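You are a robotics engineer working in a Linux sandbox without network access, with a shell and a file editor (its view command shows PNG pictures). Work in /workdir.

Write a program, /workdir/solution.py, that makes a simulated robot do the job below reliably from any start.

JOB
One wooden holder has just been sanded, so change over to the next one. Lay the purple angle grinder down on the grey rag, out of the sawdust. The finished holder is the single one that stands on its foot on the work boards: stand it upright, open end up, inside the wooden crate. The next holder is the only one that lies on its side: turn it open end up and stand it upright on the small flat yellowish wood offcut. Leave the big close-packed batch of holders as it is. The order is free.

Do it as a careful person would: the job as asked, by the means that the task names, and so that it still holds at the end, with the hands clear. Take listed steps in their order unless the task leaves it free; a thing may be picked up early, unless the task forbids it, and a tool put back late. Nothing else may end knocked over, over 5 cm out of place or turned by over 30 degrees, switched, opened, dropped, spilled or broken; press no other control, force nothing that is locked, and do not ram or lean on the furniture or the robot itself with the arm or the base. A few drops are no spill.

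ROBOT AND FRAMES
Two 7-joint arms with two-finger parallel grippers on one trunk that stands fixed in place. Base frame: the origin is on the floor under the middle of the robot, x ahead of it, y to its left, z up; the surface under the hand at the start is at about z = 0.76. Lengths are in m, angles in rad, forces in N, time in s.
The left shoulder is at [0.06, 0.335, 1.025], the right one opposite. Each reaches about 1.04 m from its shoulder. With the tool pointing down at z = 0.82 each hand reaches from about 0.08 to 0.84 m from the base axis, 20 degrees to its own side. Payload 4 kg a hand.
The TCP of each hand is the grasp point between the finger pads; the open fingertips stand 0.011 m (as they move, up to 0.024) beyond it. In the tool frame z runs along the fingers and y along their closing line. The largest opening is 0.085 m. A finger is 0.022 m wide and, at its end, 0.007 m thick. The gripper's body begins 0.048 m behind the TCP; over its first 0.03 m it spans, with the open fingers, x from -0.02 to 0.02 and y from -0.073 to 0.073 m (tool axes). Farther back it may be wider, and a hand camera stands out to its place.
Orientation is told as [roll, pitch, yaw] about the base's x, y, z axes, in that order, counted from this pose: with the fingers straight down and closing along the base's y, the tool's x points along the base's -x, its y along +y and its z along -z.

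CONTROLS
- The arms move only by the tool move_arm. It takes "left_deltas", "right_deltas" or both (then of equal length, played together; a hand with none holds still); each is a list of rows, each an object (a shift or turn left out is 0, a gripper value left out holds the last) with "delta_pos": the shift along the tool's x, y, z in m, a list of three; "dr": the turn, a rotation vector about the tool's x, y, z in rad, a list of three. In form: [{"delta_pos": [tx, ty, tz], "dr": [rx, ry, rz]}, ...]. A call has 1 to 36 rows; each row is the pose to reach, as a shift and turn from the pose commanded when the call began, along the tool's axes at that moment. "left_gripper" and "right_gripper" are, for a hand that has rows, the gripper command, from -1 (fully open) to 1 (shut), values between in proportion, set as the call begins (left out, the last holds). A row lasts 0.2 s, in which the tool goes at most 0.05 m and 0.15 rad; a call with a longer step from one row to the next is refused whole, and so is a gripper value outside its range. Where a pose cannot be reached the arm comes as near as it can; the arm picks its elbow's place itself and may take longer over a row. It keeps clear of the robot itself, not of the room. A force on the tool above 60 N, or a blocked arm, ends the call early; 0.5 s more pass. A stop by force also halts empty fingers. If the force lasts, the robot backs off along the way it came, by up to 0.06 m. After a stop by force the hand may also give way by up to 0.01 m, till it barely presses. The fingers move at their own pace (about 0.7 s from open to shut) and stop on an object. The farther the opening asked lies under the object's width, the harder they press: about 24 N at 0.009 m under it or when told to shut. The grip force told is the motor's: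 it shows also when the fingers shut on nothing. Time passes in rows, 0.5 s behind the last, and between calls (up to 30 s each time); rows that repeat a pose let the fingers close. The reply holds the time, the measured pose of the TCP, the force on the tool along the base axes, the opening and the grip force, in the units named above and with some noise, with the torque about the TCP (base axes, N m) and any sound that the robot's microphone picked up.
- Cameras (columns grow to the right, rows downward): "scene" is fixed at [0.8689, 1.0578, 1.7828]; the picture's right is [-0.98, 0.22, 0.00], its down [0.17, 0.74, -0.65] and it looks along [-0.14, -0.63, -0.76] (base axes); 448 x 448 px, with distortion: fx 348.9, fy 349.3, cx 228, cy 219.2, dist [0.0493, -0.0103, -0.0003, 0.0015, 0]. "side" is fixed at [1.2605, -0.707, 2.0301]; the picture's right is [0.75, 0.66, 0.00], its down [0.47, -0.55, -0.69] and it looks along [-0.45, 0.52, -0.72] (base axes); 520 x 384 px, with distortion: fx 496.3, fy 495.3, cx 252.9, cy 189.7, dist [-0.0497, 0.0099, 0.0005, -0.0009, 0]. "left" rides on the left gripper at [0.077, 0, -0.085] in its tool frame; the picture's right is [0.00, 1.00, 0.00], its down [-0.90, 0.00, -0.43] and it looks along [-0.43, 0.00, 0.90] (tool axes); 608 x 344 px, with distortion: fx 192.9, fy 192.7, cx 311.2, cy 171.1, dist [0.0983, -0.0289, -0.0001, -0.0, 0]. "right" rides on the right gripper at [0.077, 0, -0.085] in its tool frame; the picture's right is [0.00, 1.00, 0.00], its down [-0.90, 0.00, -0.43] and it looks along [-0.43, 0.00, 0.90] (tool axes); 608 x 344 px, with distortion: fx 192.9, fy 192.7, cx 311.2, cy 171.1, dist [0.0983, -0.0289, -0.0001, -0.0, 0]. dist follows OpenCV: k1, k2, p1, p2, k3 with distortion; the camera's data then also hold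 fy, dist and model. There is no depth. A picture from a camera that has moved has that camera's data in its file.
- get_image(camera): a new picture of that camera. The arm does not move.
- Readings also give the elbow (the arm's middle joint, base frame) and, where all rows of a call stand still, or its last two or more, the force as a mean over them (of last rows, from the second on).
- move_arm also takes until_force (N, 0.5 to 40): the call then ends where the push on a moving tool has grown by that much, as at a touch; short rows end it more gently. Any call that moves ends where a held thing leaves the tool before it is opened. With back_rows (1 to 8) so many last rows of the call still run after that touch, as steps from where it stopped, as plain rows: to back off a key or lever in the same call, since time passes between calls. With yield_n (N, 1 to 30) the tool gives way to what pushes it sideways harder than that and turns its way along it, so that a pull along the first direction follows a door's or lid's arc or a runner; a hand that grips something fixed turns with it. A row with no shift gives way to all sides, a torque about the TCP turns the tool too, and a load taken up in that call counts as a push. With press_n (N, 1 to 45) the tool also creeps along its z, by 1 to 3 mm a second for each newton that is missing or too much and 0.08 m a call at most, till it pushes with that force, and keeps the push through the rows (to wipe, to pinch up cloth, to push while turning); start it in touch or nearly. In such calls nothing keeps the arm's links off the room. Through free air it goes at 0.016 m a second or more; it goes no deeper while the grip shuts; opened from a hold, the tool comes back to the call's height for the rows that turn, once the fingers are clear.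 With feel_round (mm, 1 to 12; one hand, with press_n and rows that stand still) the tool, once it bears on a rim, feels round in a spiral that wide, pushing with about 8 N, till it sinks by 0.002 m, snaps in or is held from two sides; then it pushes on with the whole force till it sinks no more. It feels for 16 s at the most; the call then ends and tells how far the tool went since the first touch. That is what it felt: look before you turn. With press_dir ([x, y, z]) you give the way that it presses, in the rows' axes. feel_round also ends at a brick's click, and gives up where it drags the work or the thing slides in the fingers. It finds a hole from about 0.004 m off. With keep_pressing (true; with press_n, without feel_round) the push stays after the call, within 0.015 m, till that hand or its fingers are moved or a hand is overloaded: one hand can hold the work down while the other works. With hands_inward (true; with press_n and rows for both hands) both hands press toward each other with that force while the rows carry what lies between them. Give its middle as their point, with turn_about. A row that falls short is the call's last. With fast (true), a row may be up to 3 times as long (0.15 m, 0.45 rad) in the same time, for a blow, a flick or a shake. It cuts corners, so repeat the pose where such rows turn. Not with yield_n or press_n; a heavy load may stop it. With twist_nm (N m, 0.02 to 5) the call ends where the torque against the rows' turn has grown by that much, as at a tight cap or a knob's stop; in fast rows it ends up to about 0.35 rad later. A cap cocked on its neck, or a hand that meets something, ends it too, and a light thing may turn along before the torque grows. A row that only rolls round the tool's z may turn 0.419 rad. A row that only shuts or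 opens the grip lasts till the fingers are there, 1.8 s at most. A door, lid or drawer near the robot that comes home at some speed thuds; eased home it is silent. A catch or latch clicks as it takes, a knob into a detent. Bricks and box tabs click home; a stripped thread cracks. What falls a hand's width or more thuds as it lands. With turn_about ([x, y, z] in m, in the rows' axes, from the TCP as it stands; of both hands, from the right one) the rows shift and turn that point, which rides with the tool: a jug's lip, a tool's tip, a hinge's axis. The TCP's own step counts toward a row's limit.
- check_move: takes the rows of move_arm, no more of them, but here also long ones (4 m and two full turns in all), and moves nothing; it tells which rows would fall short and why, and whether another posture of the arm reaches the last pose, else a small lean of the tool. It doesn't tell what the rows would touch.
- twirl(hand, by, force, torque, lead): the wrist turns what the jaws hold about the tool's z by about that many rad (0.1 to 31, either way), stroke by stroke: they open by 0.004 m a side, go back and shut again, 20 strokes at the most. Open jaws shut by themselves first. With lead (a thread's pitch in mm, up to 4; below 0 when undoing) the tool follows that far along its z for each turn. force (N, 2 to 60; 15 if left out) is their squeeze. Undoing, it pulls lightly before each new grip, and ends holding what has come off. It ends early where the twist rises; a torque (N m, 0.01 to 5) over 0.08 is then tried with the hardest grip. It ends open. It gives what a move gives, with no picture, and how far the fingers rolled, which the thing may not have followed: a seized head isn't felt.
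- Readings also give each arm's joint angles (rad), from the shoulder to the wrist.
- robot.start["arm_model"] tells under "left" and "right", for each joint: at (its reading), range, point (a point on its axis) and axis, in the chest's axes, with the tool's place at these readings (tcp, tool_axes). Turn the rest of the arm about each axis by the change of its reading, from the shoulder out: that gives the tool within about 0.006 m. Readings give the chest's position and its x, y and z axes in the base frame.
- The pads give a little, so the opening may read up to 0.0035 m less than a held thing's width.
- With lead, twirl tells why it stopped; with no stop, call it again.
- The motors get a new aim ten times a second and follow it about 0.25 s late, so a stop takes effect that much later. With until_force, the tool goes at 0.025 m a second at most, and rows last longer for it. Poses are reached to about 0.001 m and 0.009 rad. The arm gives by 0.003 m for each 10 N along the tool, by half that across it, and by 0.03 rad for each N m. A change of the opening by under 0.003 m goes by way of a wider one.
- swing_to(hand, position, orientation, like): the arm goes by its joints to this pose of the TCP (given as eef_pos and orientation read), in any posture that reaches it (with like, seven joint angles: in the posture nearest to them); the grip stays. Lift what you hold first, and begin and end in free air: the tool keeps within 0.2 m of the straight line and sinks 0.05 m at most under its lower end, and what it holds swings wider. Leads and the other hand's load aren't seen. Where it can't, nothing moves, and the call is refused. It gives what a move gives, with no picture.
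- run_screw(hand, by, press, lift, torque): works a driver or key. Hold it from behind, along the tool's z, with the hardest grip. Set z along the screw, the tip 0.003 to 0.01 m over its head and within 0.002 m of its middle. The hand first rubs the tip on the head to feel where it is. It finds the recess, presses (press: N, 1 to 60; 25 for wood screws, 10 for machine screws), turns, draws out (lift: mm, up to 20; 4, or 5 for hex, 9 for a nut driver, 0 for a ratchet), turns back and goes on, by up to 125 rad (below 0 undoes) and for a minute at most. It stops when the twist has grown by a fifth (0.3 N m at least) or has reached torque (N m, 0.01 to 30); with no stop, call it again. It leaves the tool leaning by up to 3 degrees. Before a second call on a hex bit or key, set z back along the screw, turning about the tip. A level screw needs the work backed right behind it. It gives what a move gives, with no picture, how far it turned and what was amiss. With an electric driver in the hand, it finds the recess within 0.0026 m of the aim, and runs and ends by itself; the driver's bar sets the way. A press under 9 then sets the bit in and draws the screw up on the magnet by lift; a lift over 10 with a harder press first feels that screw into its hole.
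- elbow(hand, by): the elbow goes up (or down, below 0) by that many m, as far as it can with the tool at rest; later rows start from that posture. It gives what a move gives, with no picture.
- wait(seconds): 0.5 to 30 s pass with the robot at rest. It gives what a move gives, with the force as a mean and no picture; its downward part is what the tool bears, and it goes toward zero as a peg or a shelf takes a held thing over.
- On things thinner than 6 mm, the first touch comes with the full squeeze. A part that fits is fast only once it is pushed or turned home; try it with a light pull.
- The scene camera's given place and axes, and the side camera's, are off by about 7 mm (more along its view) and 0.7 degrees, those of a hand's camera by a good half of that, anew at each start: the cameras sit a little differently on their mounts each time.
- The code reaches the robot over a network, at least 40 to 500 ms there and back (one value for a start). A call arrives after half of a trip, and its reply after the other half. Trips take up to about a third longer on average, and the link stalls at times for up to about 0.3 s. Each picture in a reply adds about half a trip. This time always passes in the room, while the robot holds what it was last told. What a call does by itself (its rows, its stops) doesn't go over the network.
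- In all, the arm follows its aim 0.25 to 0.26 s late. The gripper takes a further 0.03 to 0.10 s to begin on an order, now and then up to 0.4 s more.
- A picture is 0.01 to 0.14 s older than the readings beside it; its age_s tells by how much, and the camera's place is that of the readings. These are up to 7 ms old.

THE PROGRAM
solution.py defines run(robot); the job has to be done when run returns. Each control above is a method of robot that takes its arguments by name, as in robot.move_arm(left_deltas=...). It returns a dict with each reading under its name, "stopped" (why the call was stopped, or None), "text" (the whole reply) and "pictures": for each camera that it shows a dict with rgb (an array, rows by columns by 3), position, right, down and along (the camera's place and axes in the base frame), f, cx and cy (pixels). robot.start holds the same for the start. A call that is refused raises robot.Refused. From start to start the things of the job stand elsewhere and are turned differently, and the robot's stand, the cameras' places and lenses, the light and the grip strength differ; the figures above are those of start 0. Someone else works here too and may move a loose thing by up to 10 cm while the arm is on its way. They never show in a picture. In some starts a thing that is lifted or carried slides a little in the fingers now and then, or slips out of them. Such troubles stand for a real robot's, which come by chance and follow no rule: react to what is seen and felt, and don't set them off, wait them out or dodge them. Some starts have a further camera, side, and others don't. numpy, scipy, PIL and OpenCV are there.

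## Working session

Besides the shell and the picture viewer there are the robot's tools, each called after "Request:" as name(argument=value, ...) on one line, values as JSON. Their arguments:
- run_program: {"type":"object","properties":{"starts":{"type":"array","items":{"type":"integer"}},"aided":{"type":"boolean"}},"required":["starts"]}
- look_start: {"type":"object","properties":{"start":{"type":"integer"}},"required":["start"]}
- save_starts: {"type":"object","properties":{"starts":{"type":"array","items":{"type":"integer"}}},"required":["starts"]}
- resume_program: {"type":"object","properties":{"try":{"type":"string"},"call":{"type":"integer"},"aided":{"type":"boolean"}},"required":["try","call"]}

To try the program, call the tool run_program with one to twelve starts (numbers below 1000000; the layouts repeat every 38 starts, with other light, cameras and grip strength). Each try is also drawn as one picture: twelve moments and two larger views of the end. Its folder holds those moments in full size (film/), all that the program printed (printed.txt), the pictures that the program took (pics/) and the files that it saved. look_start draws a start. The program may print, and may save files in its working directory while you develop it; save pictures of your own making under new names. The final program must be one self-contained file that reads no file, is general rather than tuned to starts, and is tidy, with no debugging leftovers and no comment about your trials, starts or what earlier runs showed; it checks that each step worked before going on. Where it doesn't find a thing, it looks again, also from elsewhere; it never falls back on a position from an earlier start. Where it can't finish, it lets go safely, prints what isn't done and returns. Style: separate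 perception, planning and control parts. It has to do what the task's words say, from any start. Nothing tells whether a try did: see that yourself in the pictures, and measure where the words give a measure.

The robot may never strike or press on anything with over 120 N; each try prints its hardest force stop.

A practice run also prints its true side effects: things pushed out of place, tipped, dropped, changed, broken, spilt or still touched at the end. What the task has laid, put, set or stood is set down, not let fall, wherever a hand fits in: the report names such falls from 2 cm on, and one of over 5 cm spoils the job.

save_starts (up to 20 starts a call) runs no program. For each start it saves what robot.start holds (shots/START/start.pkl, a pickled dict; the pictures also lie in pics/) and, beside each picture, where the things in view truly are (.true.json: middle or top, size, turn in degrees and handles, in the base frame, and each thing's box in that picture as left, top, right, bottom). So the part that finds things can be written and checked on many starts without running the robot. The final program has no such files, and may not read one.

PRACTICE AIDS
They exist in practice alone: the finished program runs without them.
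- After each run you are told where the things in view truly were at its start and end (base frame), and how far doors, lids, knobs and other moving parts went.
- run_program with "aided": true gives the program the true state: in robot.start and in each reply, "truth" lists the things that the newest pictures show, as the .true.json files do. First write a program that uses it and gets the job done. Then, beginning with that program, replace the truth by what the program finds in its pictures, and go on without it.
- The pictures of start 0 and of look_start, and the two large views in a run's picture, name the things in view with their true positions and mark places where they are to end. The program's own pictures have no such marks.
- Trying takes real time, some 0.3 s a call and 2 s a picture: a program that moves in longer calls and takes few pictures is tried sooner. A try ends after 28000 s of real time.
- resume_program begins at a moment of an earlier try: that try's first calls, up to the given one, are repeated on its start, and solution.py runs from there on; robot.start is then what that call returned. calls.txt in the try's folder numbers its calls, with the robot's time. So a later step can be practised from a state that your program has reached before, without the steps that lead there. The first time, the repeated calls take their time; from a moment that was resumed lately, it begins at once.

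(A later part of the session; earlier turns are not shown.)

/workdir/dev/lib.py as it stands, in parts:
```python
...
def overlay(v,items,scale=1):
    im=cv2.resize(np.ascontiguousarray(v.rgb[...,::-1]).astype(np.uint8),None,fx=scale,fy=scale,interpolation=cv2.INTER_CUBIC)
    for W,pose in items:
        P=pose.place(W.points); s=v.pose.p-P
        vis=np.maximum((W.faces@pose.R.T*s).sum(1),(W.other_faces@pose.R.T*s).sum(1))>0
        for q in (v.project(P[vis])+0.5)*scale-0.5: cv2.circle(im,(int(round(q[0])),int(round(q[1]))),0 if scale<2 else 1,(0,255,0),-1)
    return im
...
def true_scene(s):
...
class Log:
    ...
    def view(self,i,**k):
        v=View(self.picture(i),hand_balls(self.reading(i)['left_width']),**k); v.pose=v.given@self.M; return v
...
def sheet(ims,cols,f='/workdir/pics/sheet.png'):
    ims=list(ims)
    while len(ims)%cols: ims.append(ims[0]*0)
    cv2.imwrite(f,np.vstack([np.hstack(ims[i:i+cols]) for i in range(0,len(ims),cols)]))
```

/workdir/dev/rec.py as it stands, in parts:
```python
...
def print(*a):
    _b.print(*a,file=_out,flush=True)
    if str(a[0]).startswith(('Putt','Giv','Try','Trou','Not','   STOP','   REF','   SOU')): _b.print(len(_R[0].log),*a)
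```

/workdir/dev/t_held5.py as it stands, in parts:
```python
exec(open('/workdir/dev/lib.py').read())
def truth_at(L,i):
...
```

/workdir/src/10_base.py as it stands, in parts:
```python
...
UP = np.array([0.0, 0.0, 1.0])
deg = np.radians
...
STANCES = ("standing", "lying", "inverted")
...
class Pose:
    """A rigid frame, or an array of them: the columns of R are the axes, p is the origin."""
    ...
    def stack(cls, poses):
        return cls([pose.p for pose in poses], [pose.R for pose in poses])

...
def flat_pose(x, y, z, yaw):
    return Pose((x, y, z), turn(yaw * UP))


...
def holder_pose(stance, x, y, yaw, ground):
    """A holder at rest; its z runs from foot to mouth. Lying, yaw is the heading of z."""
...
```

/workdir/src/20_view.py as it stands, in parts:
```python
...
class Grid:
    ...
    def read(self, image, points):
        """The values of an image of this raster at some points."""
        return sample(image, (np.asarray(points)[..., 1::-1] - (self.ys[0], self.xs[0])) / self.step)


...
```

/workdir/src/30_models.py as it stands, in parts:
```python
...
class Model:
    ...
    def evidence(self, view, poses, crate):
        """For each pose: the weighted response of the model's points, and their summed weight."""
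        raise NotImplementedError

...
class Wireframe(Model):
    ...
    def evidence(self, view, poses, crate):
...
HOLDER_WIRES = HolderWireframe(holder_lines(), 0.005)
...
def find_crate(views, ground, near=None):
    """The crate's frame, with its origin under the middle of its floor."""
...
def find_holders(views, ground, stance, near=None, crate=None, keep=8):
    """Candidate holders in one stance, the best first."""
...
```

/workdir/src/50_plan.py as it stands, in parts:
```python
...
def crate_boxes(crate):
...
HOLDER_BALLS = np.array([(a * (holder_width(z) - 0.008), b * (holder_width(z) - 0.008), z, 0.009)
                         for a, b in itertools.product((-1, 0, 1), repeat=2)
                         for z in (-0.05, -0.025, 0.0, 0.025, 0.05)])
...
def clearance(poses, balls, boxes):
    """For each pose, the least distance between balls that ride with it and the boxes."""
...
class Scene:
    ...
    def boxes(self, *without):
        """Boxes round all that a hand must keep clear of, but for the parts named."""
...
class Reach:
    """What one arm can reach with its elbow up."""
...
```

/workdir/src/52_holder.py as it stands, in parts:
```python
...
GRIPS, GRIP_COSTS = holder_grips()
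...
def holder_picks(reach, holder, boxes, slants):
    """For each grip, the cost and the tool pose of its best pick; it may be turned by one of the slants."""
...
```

View /workdir/runs/020_start57/film.png

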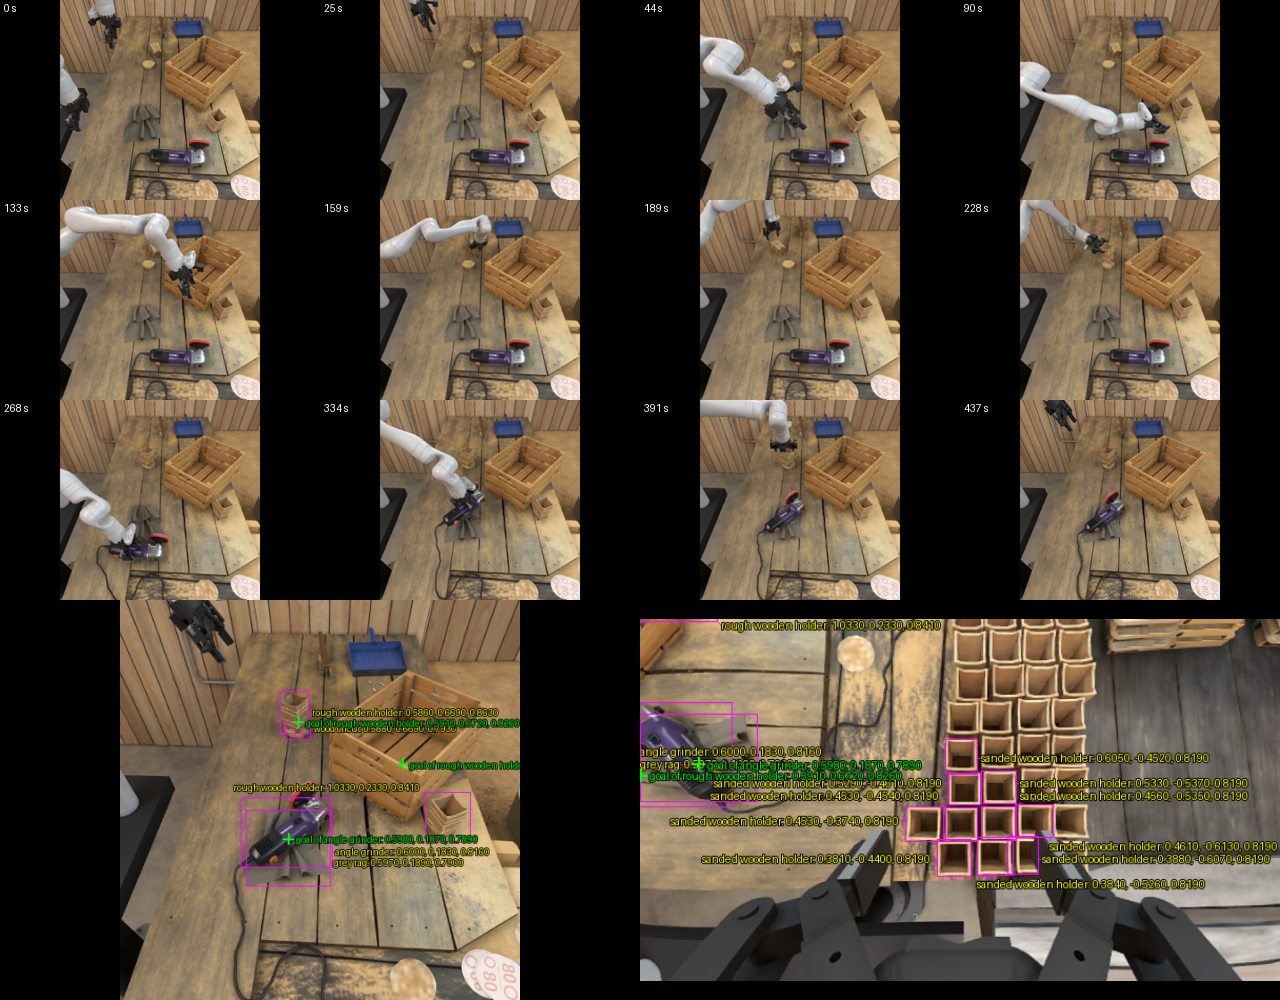

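```bash
cd /workdir && (timeout 570 python3 dev/t_shove.py 1 6 $(seq 0 2 27) > /tmp/sh0.txt & timeout 570 python3 dev/t_shove.py 2 6 $(seq 1 2 27) > /tmp/sh1.txt; wait); grep -v '^#' /tmp/sh0.txt /tmp/sh1.txt | cut -c1-190; grep -c '^#' /tmp/sh?.txt
```

```text
/tmp/sh0.txt:0 [1.091 0.197] -49 d=1.04 gap 0.211 FAIL the finished holder can be neither lifted where it is nor slid to a better place 3s
/tmp/sh0.txt:4 [0.891 0.276] -35 d=0.84 gap 0.056 FAIL the crate's floor is out of reach, and there is no room to draw it nearer 2s
/tmp/sh0.txt:12 [0.909 0.212] 57 d=0.86 gap 0.004 FAIL the crate's floor is out of reach, and there is no room to draw it nearer 1s
/tmp/sh0.txt:16 [1.11  0.194] 7 d=1.06 gap 0.184 FAIL the finished holder can be neither lifted where it is nor slid to a better place 9s
/tmp/sh1.txt:3 [0.927 0.076] -13 d=0.90 gap 0.265 FAIL the finished holder can be neither lifted where it is nor slid to a better place 4s
/tmp/sh1.txt:15 [0.944 0.193] 66 d=0.90 gap 0.016 FAIL the finished holder can be neither lifted where it is nor slid to a better place 2s
/tmp/sh1.txt:15 [0.943 0.079] 24 d=0.92 gap 0.133 FAIL the finished holder can be neither lifted where it is nor slid to a better place 2s
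/tmp/sh1.txt:17 [1.075 0.056] -129 d=1.05 gap 0.246 FAIL the finished holder can be neither lifted where it is nor slid to a better place 11s
/tmp/sh1.txt:17 [1.109 0.124] -90 d=1.07 gap 0.190 FAIL the finished holder can be neither lifted where it is nor slid to a better place 12s
/tmp/sh1.txt:17 [1.083 0.068] -120 d=1.05 gap 0.236 FAIL the finished holder can be neither lifted where it is nor slid to a better place 11s
/tmp/sh1.txt:17 [1.095 0.138] -96 d=1.05 gap 0.173 FAIL the finished holder can be neither lifted where it is nor slid to a better place 15s
/tmp/sh1.txt:21 [1.108 0.186] -132 d=1.06 gap 0.151 FAIL the finished holder can be neither lifted where it is nor slid to a better place 2s
/tmp/sh1.txt:21 [1.11  0.197] -133 d=1.06 gap 0.140 FAIL the finished holder can be neither lifted where it is nor slid to a better place 2s
/tmp/sh1.txt:23 [1.075 0.213] -145 d=1.02 gap 0.144 FAIL the finished holder can be neither lifted where it is nor slid to a better place 12s
/tmp/sh0.txt:10
/tmp/sh1.txt:12
```

```bash
cd /workdir && grep -l "no longer where" runs/0[12]*/trace.txt | wc -l; ls -d runs/01[0-9]* runs/02* | wc -l; for f in $(grep -l "no longer where\|touched something" runs/01[0-7]*/trace.txt runs/020*/trace.txt); do echo "== $f"; grep -m1 "see finished" $f | cut -c1-60; grep -B1 -A4 -m1 "no longer where\|touched something" $f | grep "Trouble\|see " | cut -c1-130; done 2>/dev/null | head -150
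```

```text
12
46
== runs/012_start4/trace.txt
  35 see finished 0.59 [0.858 0.192 0.842] err[-1, -2, 1] ti
 178 see crate 0.52 [0.925 0.552 0.783] err[-2, -3, -11] tilt 0/None
== runs/014_start0/trace.txt
  35 see finished 0.53 [1.018 0.22  0.843] err[-1, 0, 2] til
  64 see finished 0.61 [1.068 0.164 0.843] err[-1, -1, 2] tilt 0/0
== runs/014_start4/trace.txt
  32 see finished 0.58 [0.858 0.192 0.843] err[-1, -2, 2] ti
  82 see finished 0.58 [0.918 0.142 0.843] err[0, -2, 2] tilt 0/0
== runs/015_start21/trace.txt
  31 see finished 0.53 [1.05  0.16  0.844] err[-2, -1, 3] ti
  61 see finished 0.44 [0.994 0.117 0.844] err[-2, -2, 3] tilt 0/0
== runs/015_start23/trace.txt
  32 see finished 0.51 [1.03  0.144 0.843] err[0, -1, 2] til
  66 see finished 0.52 [1.013 0.22  0.843] err[0, 0, 2] tilt 0/0
== runs/017_start15/trace.txt
  31 see finished 0.51 [0.877 0.13  0.842] err[0, -2, 1] til
  54 see finished 0.56 [0.81  0.068 0.842] err[1, -2, 1] tilt 0/0
== runs/017_start20/trace.txt
  37 see finished 0.44 [0.901 0.109 0.843] err[0, -1, 2] til
  67 see finished 0.55 [0.979 0.066 0.843] err[1, 0, 2] tilt 0/0
== runs/020_start49/trace.txt
  36 see finished 0.51 [0.853 0.099 0.844] err[-1, 1, 3] til
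Trouble with standing the finished holder in the crate: the fingers touched something on the way to the finished holder.
  65 see finished 0.50 [0.906 0.123 0.844] err[0, 1, 3] tilt 0/0
== runs/020_start50/trace.txt
  31 see finished 0.59 [0.842 0.148 0.843] err[0, 1, 2] tilt
Trouble with standing the finished holder in the crate: the finished holder is no longer where it was.
  94 see finished 0.62 [0.796 0.105 0.843] err[-1, 0, 2] tilt 0/0
== runs/020_start57/trace.txt
  33 see finished 0.52 [0.984 0.15  0.843] err[0, 1, 2] tilt
Trouble with standing the finished holder in the crate: the finished holder is no longer where it was.
  59 see finished 0.61 [1.033 0.233 0.843] err[0, 0, 2] tilt 0/0
```

```bash
cd /workdir && python3 - <<'EOF'
exec(open('dev/lib.py').read())
S,st=true_scene(19); R=Reach(st,'left'); print(R.upper,R.fore,R.hand,R.shoulder,R.farthest+R.hand)
h=holder_pose('standing',1.033,0.233,deg(24),S.ground)
t=time.time(); c,p=holder_picks(R,h,replace(S,finished=h).boxes('finished'),np.outer(deg((0, 6, -6, 12, -12, 16, -16, 20, -20, 25, -25)),UP)); print(time.time()-t,c.min(),len(GRIPS))
print(clearance(h,HOLDER_BALLS,crate_boxes(S.crate)))
EOF
grep -n "track" runs/020_start49/trace.txt | head; sed -n 1,200p runs/020_start49/trace.txt | cut -c1-150
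```

```text
0.4208328171613996 0.3144330294355223 0.30950003231017603 [0.06056708 0.33538792 1.0249    ] 1.036765878907098
0.5231318473815918 inf 156
0.03507911519504063
10:  42 track 0.29 d[5, 4, 0] err[-40, -22, 3] tilt 0/0
13:  51 track 0.51 d[-1, -1, 0] err[-3, -1, -9] tilt 0/None
16:  69 track 0.45 d[-1, -1, 0] err[-2, 1, 3] tilt 0/0
21:  86 track 0.53 d[-1, 1, 0] err[-4, 1, -9] tilt 0/None
25:  95 track 0.51 d[0, 0, 0] err[-3, 0, -9] tilt 0/None
28: 116 track 0.54 d[0, -2, 0] err[-1, 0, 3] tilt 87/87
34: 140 track 0.48 d[1, 1, 0] err[1, 0, 3] tilt 87/87
36: 150 track 0.55 d[1, 1, 0] err[1, 1, 3] tilt 87/87
43: 168 track 0.52 d[0, 0, 0] err[-3, 0, -9] tilt 0/None
47: 186 track 0.47 d[1, -1, 0] err[0, 0, 3] tilt 87/87
   3 swing (0.450,-0.460,1.200 h0 l30^)
   4 swing (0.450,0.460,1.200 h0 l30^)
  36 see crate 0.52 [0.921 0.375 0.785] err[-2, 0, -9] tilt 0/None
  36 find_rag [0.608 0.19 ] area 0.038
  36 see finished 0.51 [0.853 0.099 0.844] err[-1, 1, 3] tilt 0/0
  36 see next 0.54 [0.634 0.822 0.817] err[-1, 2, 3] tilt 87/87
  36 see offcut 0.75 [0.337 0.436 0.785] err[1, 1, -8] tilt 0/0
  36 see grinder 0.69 [ 0.76  -0.036  0.819] err[-5, 2, 3] tilt 10/97
  36 plan_holder (0.853,0.099,0.886 h6 l30^) skew 0 -> [0.901 0.375 0.856] place
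  42 track 0.29 d[5, 4, 0] err[-40, -22, 3] tilt 0/0
  44 feel_towards True left 21mm (0.850,0.102,0.905 h-1 l30^)
Trouble with standing the finished holder in the crate: the fingers touched something on the way to the finished holder.
  51 track 0.51 d[-1, -1, 0] err[-3, -1, -9] tilt 0/None
  65 see finished 0.50 [0.906 0.123 0.844] err[0, 1, 3] tilt 0/0
  65 plan_holder (0.906,0.123,0.886 h5 l45^) skew 0 -> [0.94  0.395 0.856] place
  69 track 0.45 d[-1, -1, 0] err[-2, 1, 3] tilt 0/0
  71 feel_towards False left 1mm (0.905,0.124,0.885 h6 l45^)
  72 grasp 0.0725
  76 find 0.55 d[0, 0, -2] 1deg err[-3, 0, 1] tilt 1/0
  85 find 0.45 d[4, 2, -2] 2deg err[-2, -1, 0] tilt 2/2
  86 track 0.53 d[-1, 1, 0] err[-4, 1, -9] tilt 0/None
   STOP 88 move_arm stopped in row 16 (left hand): the held thing left the tool; the commanded pose is now the measured one
   SOUND 88 heard thud
Trouble with standing the finished holder in the crate: the arm was stopped: stopped in row 16 (left hand): the held thing left the tool; the commande
  95 track 0.51 d[0, 0, 0] err[-3, 0, -9] tilt 0/None
 110 see finished 0.57 [0.957 0.384 0.829] err[0, 1, 3] tilt 87/87
 110 plan_holder (0.931,0.376,0.838 h17 l33^) skew 0 -> [0.584 0.532 0.817] rest
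 116 track 0.54 d[0, -2, 0] err[-1, 0, 3] tilt 87/87
 118 feel_towards False left 1mm (0.932,0.375,0.838 h17 l33^)
 119 grasp 0.063
 123 find 0.68 d[0, 0, -1] 0deg err[-1, 0, 2] tilt 88/87
 135 find 0.50 d[-1, 5, -2] 3deg err[1, 0, 2] tilt 90/89
 137 feel_towards True left 17mm (0.593,0.502,0.825 h105 l36^)
 140 track 0.48 d[1, 1, 0] err[1, 0, 3] tilt 87/87
 140 plan_holder (0.575,0.574,0.819 h-75 l42v) skew 0 -> [0.94  0.395 0.856] place
 150 track 0.55 d[1, 1, 0] err[1, 1, 3] tilt 87/87
 152 feel_towards False left 0mm (0.575,0.574,0.819 h-74 l42v)
 153 grasp 0.0736
 157 find 0.50 d[0, -1, 0] 0deg err[0, 2, 3] tilt 87/87
   STOP 163 move_arm stopped in row 10 (left hand): the held thing left the tool; the commanded pose is now the measured one
   SOUND 163 heard thud
Trouble with standing the finished holder in the crate: the arm was stopped: stopped in row 10 (left hand): the held thing left the tool; the commande
 168 track 0.52 d[0, 0, 0] err[-3, 0, -9] tilt 0/None
 177 see finished 0.48 [0.774 0.345 0.843] err[314, -32, 29] tilt 172/87
Putting off standing the finished holder in the crate: the finished holder can be neither lifted where it is nor slid to a better place.
 178 plan_holder (0.643,0.797,0.826 h110 l33^) skew 0 -> [0.52  0.82  0.817] rest
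 186 track 0.47 d[1, -1, 0] err[0, 0, 3] tilt 87/87
 188 feel_towards False left 2mm (0.645,0.794,0.825 h110 l33^)
 189 grasp 0.0629
 193 find 0.60 d[0, 0, -1] 1deg err[0, 0, 1] tilt 89/87
 198 find 0.49 d[5, -5, -33] 4deg err[1, -2, 0] tilt 92/87
Trouble with standing the next holder on the offcut: the holder cannot be put there as it is held.
 200 feel_towards True left 73mm (0.539,0.800,0.858 h135 l34^)
 221 see next 0.50 [0.523 0.819 0.817] err[-1, 2, 3] tilt 87/87
 226 track 0.79 d[-1, 1, 0] err[0, 2, -8] tilt 0/0
 226 plan_holder (0.502,0.840,0.818 h-46 l7^) skew 0 -> [0.337 0.436 0.866] place
 232 track 0.48 d[-1, 1, 0] err[-2, 2, 3] tilt 87/87
 234 feel_towards False left 1mm (0.501,0.841,0.818 h-47 l7^)
 235 grasp 0.0731
 239 find 0.59 d[1, -1, -2] 2deg err[-1, 1, 4] tilt 89/87
 247 find 0.50 d[7, 9, 1] 6deg err[1, 0, 3] tilt 34/33
 248 track 0.66 d[-2, -4, 0] err[-1, -2, -8] tilt 0/0
 255 find 0.46 d[0, 1, 5] 0deg err[0, -1, 2] tilt 0/1
 257 feel_towards True left 18mm (0.339,0.424,0.886 h99 l76v)
 260 track 0.52 d[1, 2, 0] err[1, 2, 3] tilt 0/0
 260 plan_grinder (0.769,-0.037,0.819 h-7 l20^) -> [ 0.561 -0.01   0.819] slide
 270 track 0.64 d[0, -5, 0] err[-5, -2, 3] tilt 10/97
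 272 feel_towards False left 1mm (0.769,-0.038,0.819 h-7 l20^)
 273 grasp 0.065
 306 see grinder 0.64 [ 0.565 -0.012  0.819] err[-2, -2, 3] tilt 10/97
 317 find_rag [0.61  0.188] area 0.037
 317 plan_grinder (0.595,-0.013,0.819 h-3 l15^) -> [0.6   0.178 0.819] place
 327 track 0.51 d[-9, -3, 0] err[-11, -5, 3] tilt 10/97
 329 feel_towards False left 1mm (0.595,-0.014,0.818 h-3 l15^)
 330 grasp 0.0651
 333 feel_towards True left 19mm (0.612,0.206,0.826 h66 l15^)
 361 see grinder 0.60 [0.6   0.174 0.819] err[0, -4, 3] tilt 10/97
 373 find_rag [0.6  0.17] area 0.024
 376 track 0.48 d[0, -2, 0] err[0, 0, 3] tilt 0/0
 379 track 0.19 d[4, 2, 0] err[335, 3, 29] tilt 172/87
 431 see finished 0.55 [0.444 0.346 0.817] err[-1, 2, 3] tilt 87/87
 431 plan_holder (0.415,0.355,0.818 h163 l13v) skew 0 -> [0.552 0.532 0.817] rest
 434 swing (0.434,0.349,1.180 h163 l13v)
 442 track 0.45 d[0, -1, 0] err[-1, 1, 3] tilt 87/87
 444 feel_towards False left 1mm (0.414,0.353,0.818 h163 l13v)
 445 grasp 0.0689
 449 find 0.56 d[0, 0, 0] 0deg err[-1, 1, 3] tilt 87/87
 458 find 0.48 d[0, 1, 0] 0deg err[-1, 2, 2] tilt 87/86
 460 feel_towards True left 34mm (0.537,0.558,0.836 h120 l13v)
 463 track 0.47 d[-1, 3, 0] err[-1, 2, 3] tilt 87/87
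 463 plan_holder (0.531,0.568,0.826 h-60 l47v) skew 0 -> [0.941 0.375 0.856] place
 475 track 0.56 d[1, 1, 0] err[0, 3, 3] tilt 87/87
 477 feel_towards False left 1mm (0.532,0.570,0.826 h-60 l47v)
 478 grasp 0.0693
 482 find 0.53 d[-1, 2, -27] 1deg err[1, 1, 2] tilt 86/86
Trouble with standing the finished holder in the crate: the holder has slid to the ends of the fingers.
 484 feel_towards True left 68mm (0.531,0.570,0.852 h-59 l47v)
 495 track 0.52 d[0, 3, 0] err[-2, 2, -9] tilt 0/None
 508 see finished 0.56 [0.55  0.538 0.817] err[-1, 2, 3] tilt 87/87
 508 plan_holder (0.530,0.571,0.826 h-60 l47v) skew 0 -> [0.941 0.375 0.856] place
 516 track 0.57 d[0, 2, 0] err[-1, 4, 3] tilt 87/87
 518 feel_towards False left 1mm (0.529,0.574,0.826 h-59 l47v)
 519 grasp 0.0693
 523 find 0.52 d[2, -3, 0] 0deg err[1, 1, 3] tilt 87/87
   STOP 525 move_arm stopped in row 9 (left hand): the held thing left the tool; the commanded pose is now the measured one
Trouble with standing the finished holder in the crate: the arm was stopped: stopped in row 9 (left hand): the held thing left the tool; the commanded
 534 track 0.52 d[0, 0, 0] err[-3, 0, -9] tilt 0/None
 545 see finished 0.47 [0.383 0.764 0.817] err[-1, 1, 3] tilt 87/87
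 545 plan_holder (0.363,0.796,0.828 h-58 l37v) skew 0 -> [0.941 0.335 0.856] place
 557 track 0.46 d[1, 1, 0] err[0, 2, 3] tilt 87/87
 559 feel_towards False left 1mm (0.364,0.797,0.827 h-59 l37v)
 560 grasp 0.0686
 564 find 0.56 d[1, -2, 1] 0deg err[0, 0, 3] tilt 87/87
 576 find 0.46 d[1, -1, 2] 1deg err[-2, 1, 0] tilt 1/1
 577 track 0.51 d[0, 3, 0] err[-2, 3, -9] tilt 0/None
 584 find 0.49 d[0, 0, 0] 0deg err[-1, 0, 1] tilt 0/0
 586 feel_towards True left 16mm (0.933,0.341,0.891 h-36 l52^)
 589 track 0.56 d[0, 2, 0] err[-1, 2, 3] tilt 0/0
 598 track 0.54 d[-1, 3, 0] err[0, 2, 3] tilt 0/0
 605 track 0.54 d[0, 0, 0] err[-1, 1, 3] tilt 0/0
```

```bash
cd /workdir && python3 - <<'EOF'
exec(open('dev/lib.py').read())
L=Log('020_start49'); ids=[i for i in L.pics if 168<i<=177]; print(ids)
V=[L.view(i) for i in ids]
crate=flat_pose(0.921,0.375,L.z,deg(-179))
crate=find_crate([L.view(i) for i in L.pics[:8]],L.z).pose
for rise in (0,0.012,0.022):
  for st in STANCES:
    f=find_holders(V,L.z+rise,st,(0.7,0.38),crate,4)
    print(rise,st,[(round(s.score,2),s.pose.p[:2].round(3).tolist(),round(float(clearance(s.pose,HOLDER_BALLS,crate_boxes(crate))),3)) for s in f[:2]])
f=find_holders(V,L.z,'inverted',(0.7,0.38),crate,4)[0]
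for v in V:
    r,w=HOLDER_WIRES.evidence(v,Pose.stack([f.pose]),crate); print(r,w,HOLDER_WIRES.doubt)
sheet([overlay(v,[(HOLDER_WIRES,f.pose)]) for v in V]+[overlay(v,[]) for v in V],3)
EOF
```

```text
[173, 174, 177]
0 standing [(0.37, [0.774, 0.287], -0.008), (0.36, [0.772, 0.34], 0.003)]
0 lying [(0.32, [0.772, 0.414], 0.005), (0.31, [0.772, 0.41], 0.006)]
0 inverted [(0.4, [0.766, 0.346], -0.003), (0.39, [0.765, 0.397], -0.003)]
0.012 standing [(0.35, [0.773, 0.288], -0.007), (0.31, [0.77, 0.455], -0.005)]
0.012 lying [(0.28, [0.773, 0.314], -0.006), (0.26, [0.74, 0.399], -0.006)]
0.012 inverted [(0.36, [0.765, 0.346], -0.004), (0.34, [0.764, 0.396], -0.004)]
0.022 standing [(0.39, [0.766, 0.34], -0.004), (0.37, [0.772, 0.29], -0.005)]
0.022 lying [(0.32, [0.772, 0.342], 0.005), (0.31, [0.772, 0.344], 0.004)]
0.022 inverted [(0.29, [0.765, 0.346], -0.004), (0.27, [0.764, 0.392], -0.004)]
[30.9942306] [60.85964002] 32.4
[31.11555226] [60.86046808] 32.4
[0.] [0.] 32.4
```

View /workdir/pics/sheet.png

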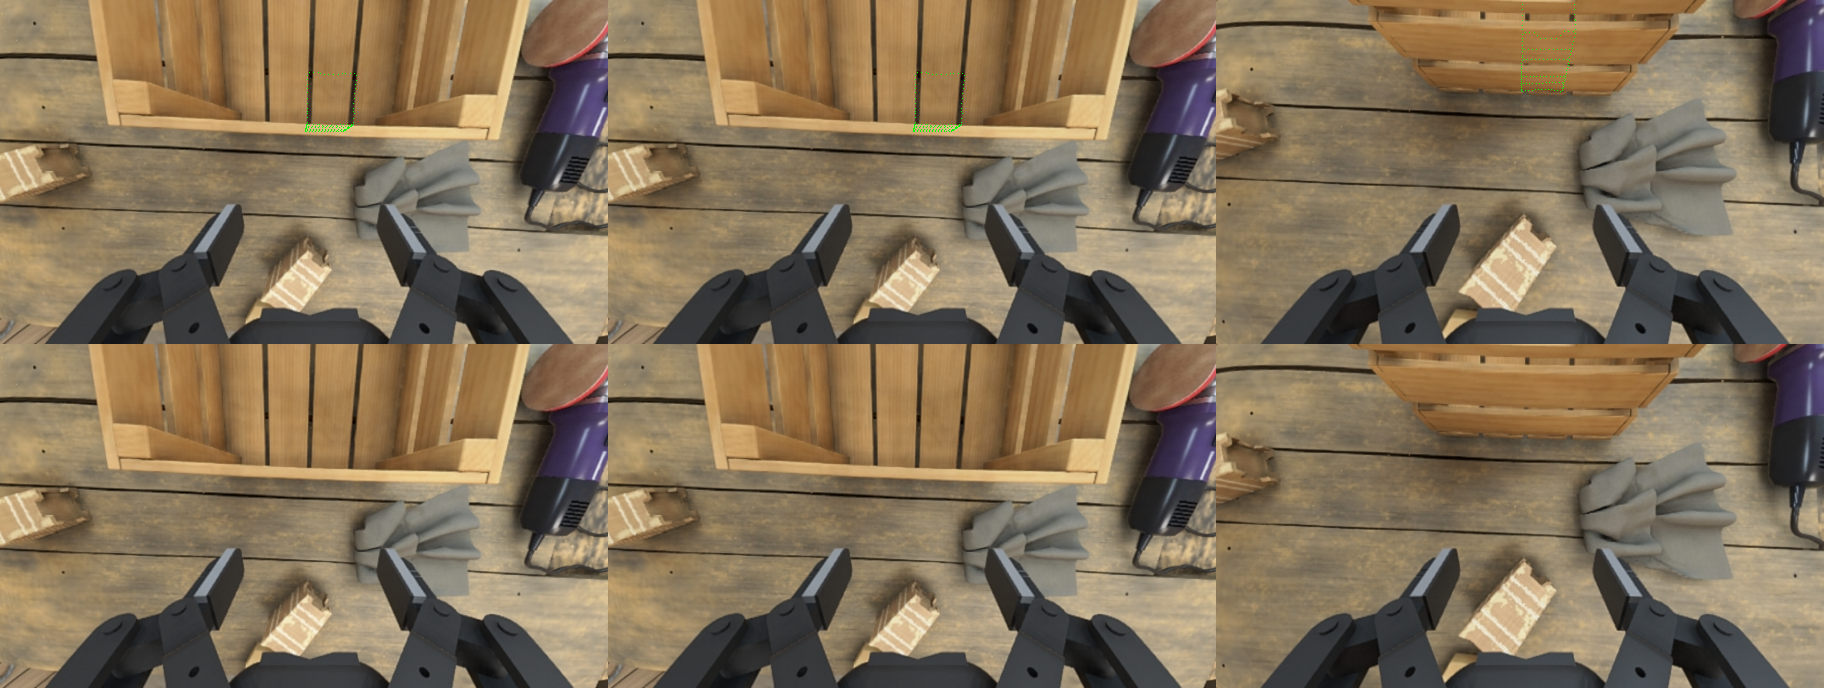

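```bash
cd /workdir && python3 - <<'EOF'
import re,glob,numpy as np
good=[];bad=[]
for f in sorted(glob.glob('runs/0[12]*/trace.txt')):
    if int(f[5:8])<12: continue
    for l in open(f):
        m=re.match(r'\s*(\d+) (track|see finished|see next) ([\d.]+) .*err\[(.*?)\] tilt (\d+)/(\w+)',l)
        if not m: continue
        e=np.array(eval(m[4])); 
        if m[6]=='None' or m[6]=='97' or (m[2]=='track' and -12<e[2]<-6): continue
        (good if np.linalg.norm(e[:2])<9 else bad).append((float(m[3]),m[2],f[5:-10],m[1],e.tolist(),m[5],m[6]))
for k in ('track','see'):
    g=sorted(x for x in good if x[1].startswith(k)); print(k,len(g)); [print('  good',x) for x in g[:10]]
    [print('  bad',x) for x in sorted(x for x in bad if x[1].startswith(k))[::-1][:10]]
EOF
```

```text
track 457
  good (0.28, 'track', '015_start18', '284', [1, 2, 2], '0', '0')
  good (0.29, 'track', '014_start4', '472', [1, 1, -3], '87', '92')
  good (0.31, 'track', '012_start5', '360', [-6, 3, 3], '0', '0')
  good (0.32, 'track', '014_start9', '287', [-4, -5, -4], '87', '89')
  good (0.34, 'track', '017_start25', '308', [-1, 3, 2], '0', '0')
  good (0.37, 'track', '018_start12', '298', [4, -3, 3], '0', '0')
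  good (0.38, 'track', '012_start5', '291', [-2, 0, 3], '87', '87')
  good (0.38, 'track', '014_start4', '425', [-2, -2, -3], '87', '88')
  good (0.39, 'track', '012_start2', '180', [1, -3, 3], '0', '0')
  good (0.39, 'track', '012_start5', '210', [1, -1, 3], '0', '0')
  bad (0.42, 'track', '012_start5', '145', [-9, -6, 3], '87', '87')
  bad (0.29, 'track', '020_start49', '42', [-40, -22, 3], '0', '0')
  bad (0.29, 'track', '015_start21', '153', [7, -7, 3], '0', '0')
  bad (0.28, 'track', '014_start4', '265', [18, 3, 2], '0', '0')
  bad (0.22, 'track', '018_start26', '390', [27, 57, 2], '0', '0')
  bad (0.22, 'track', '012_start4', '489', [27, 5, 1], '0', '0')
  bad (0.22, 'track', '012_start22', '299', [-89, 298, 14], '87', '87')
  bad (0.19, 'track', '020_start50', '67', [46, 50, 2], '0', '0')
  bad (0.19, 'track', '020_start49', '379', [335, 3, 29], '172', '87')
  bad (0.19, 'track', '012_start22', '275', [-63, 302, 41], '0', '87')
see 201
  good (0.39, 'see finished', '012_start5', '75', [1, -2, 3], '87', '87')
  good (0.42, 'see finished', '014_start0', '130', [0, -1, 2], '87', '87')
  good (0.42, 'see finished', '019_start2', '151', [0, 1, 2], '87', '87')
  good (0.43, 'see finished', '012_start5', '35', [0, 0, 3], '0', '0')
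  good (0.43, 'see finished', '014_start0', '167', [-2, 0, 2], '87', '87')
  good (0.43, 'see finished', '019_start5', '39', [0, 0, 1], '0', '0')
  good (0.44, 'see finished', '015_start21', '61', [-2, -2, 3], '0', '0')
  good (0.44, 'see finished', '017_start20', '37', [0, -1, 2], '0', '0')
  good (0.44, 'see next', '014_start4', '416', [-2, 0, -3], '87', '88')
  good (0.44, 'see next', '020_start62', '273', [2, 0, 2], '87', '87')
  bad (0.48, 'see finished', '020_start49', '177', [314, -32, 29], '172', '87')
  bad (0.33, 'see finished', '012_start22', '70', [-61, 304, 41], '0', '87')
  bad (0.28, 'see finished', '012_start22', '285', [-95, 302, 14], '87', '87')
  bad (0.21, 'see finished', '012_start22', '313', [-108, 306, 41], '0', '87')
```

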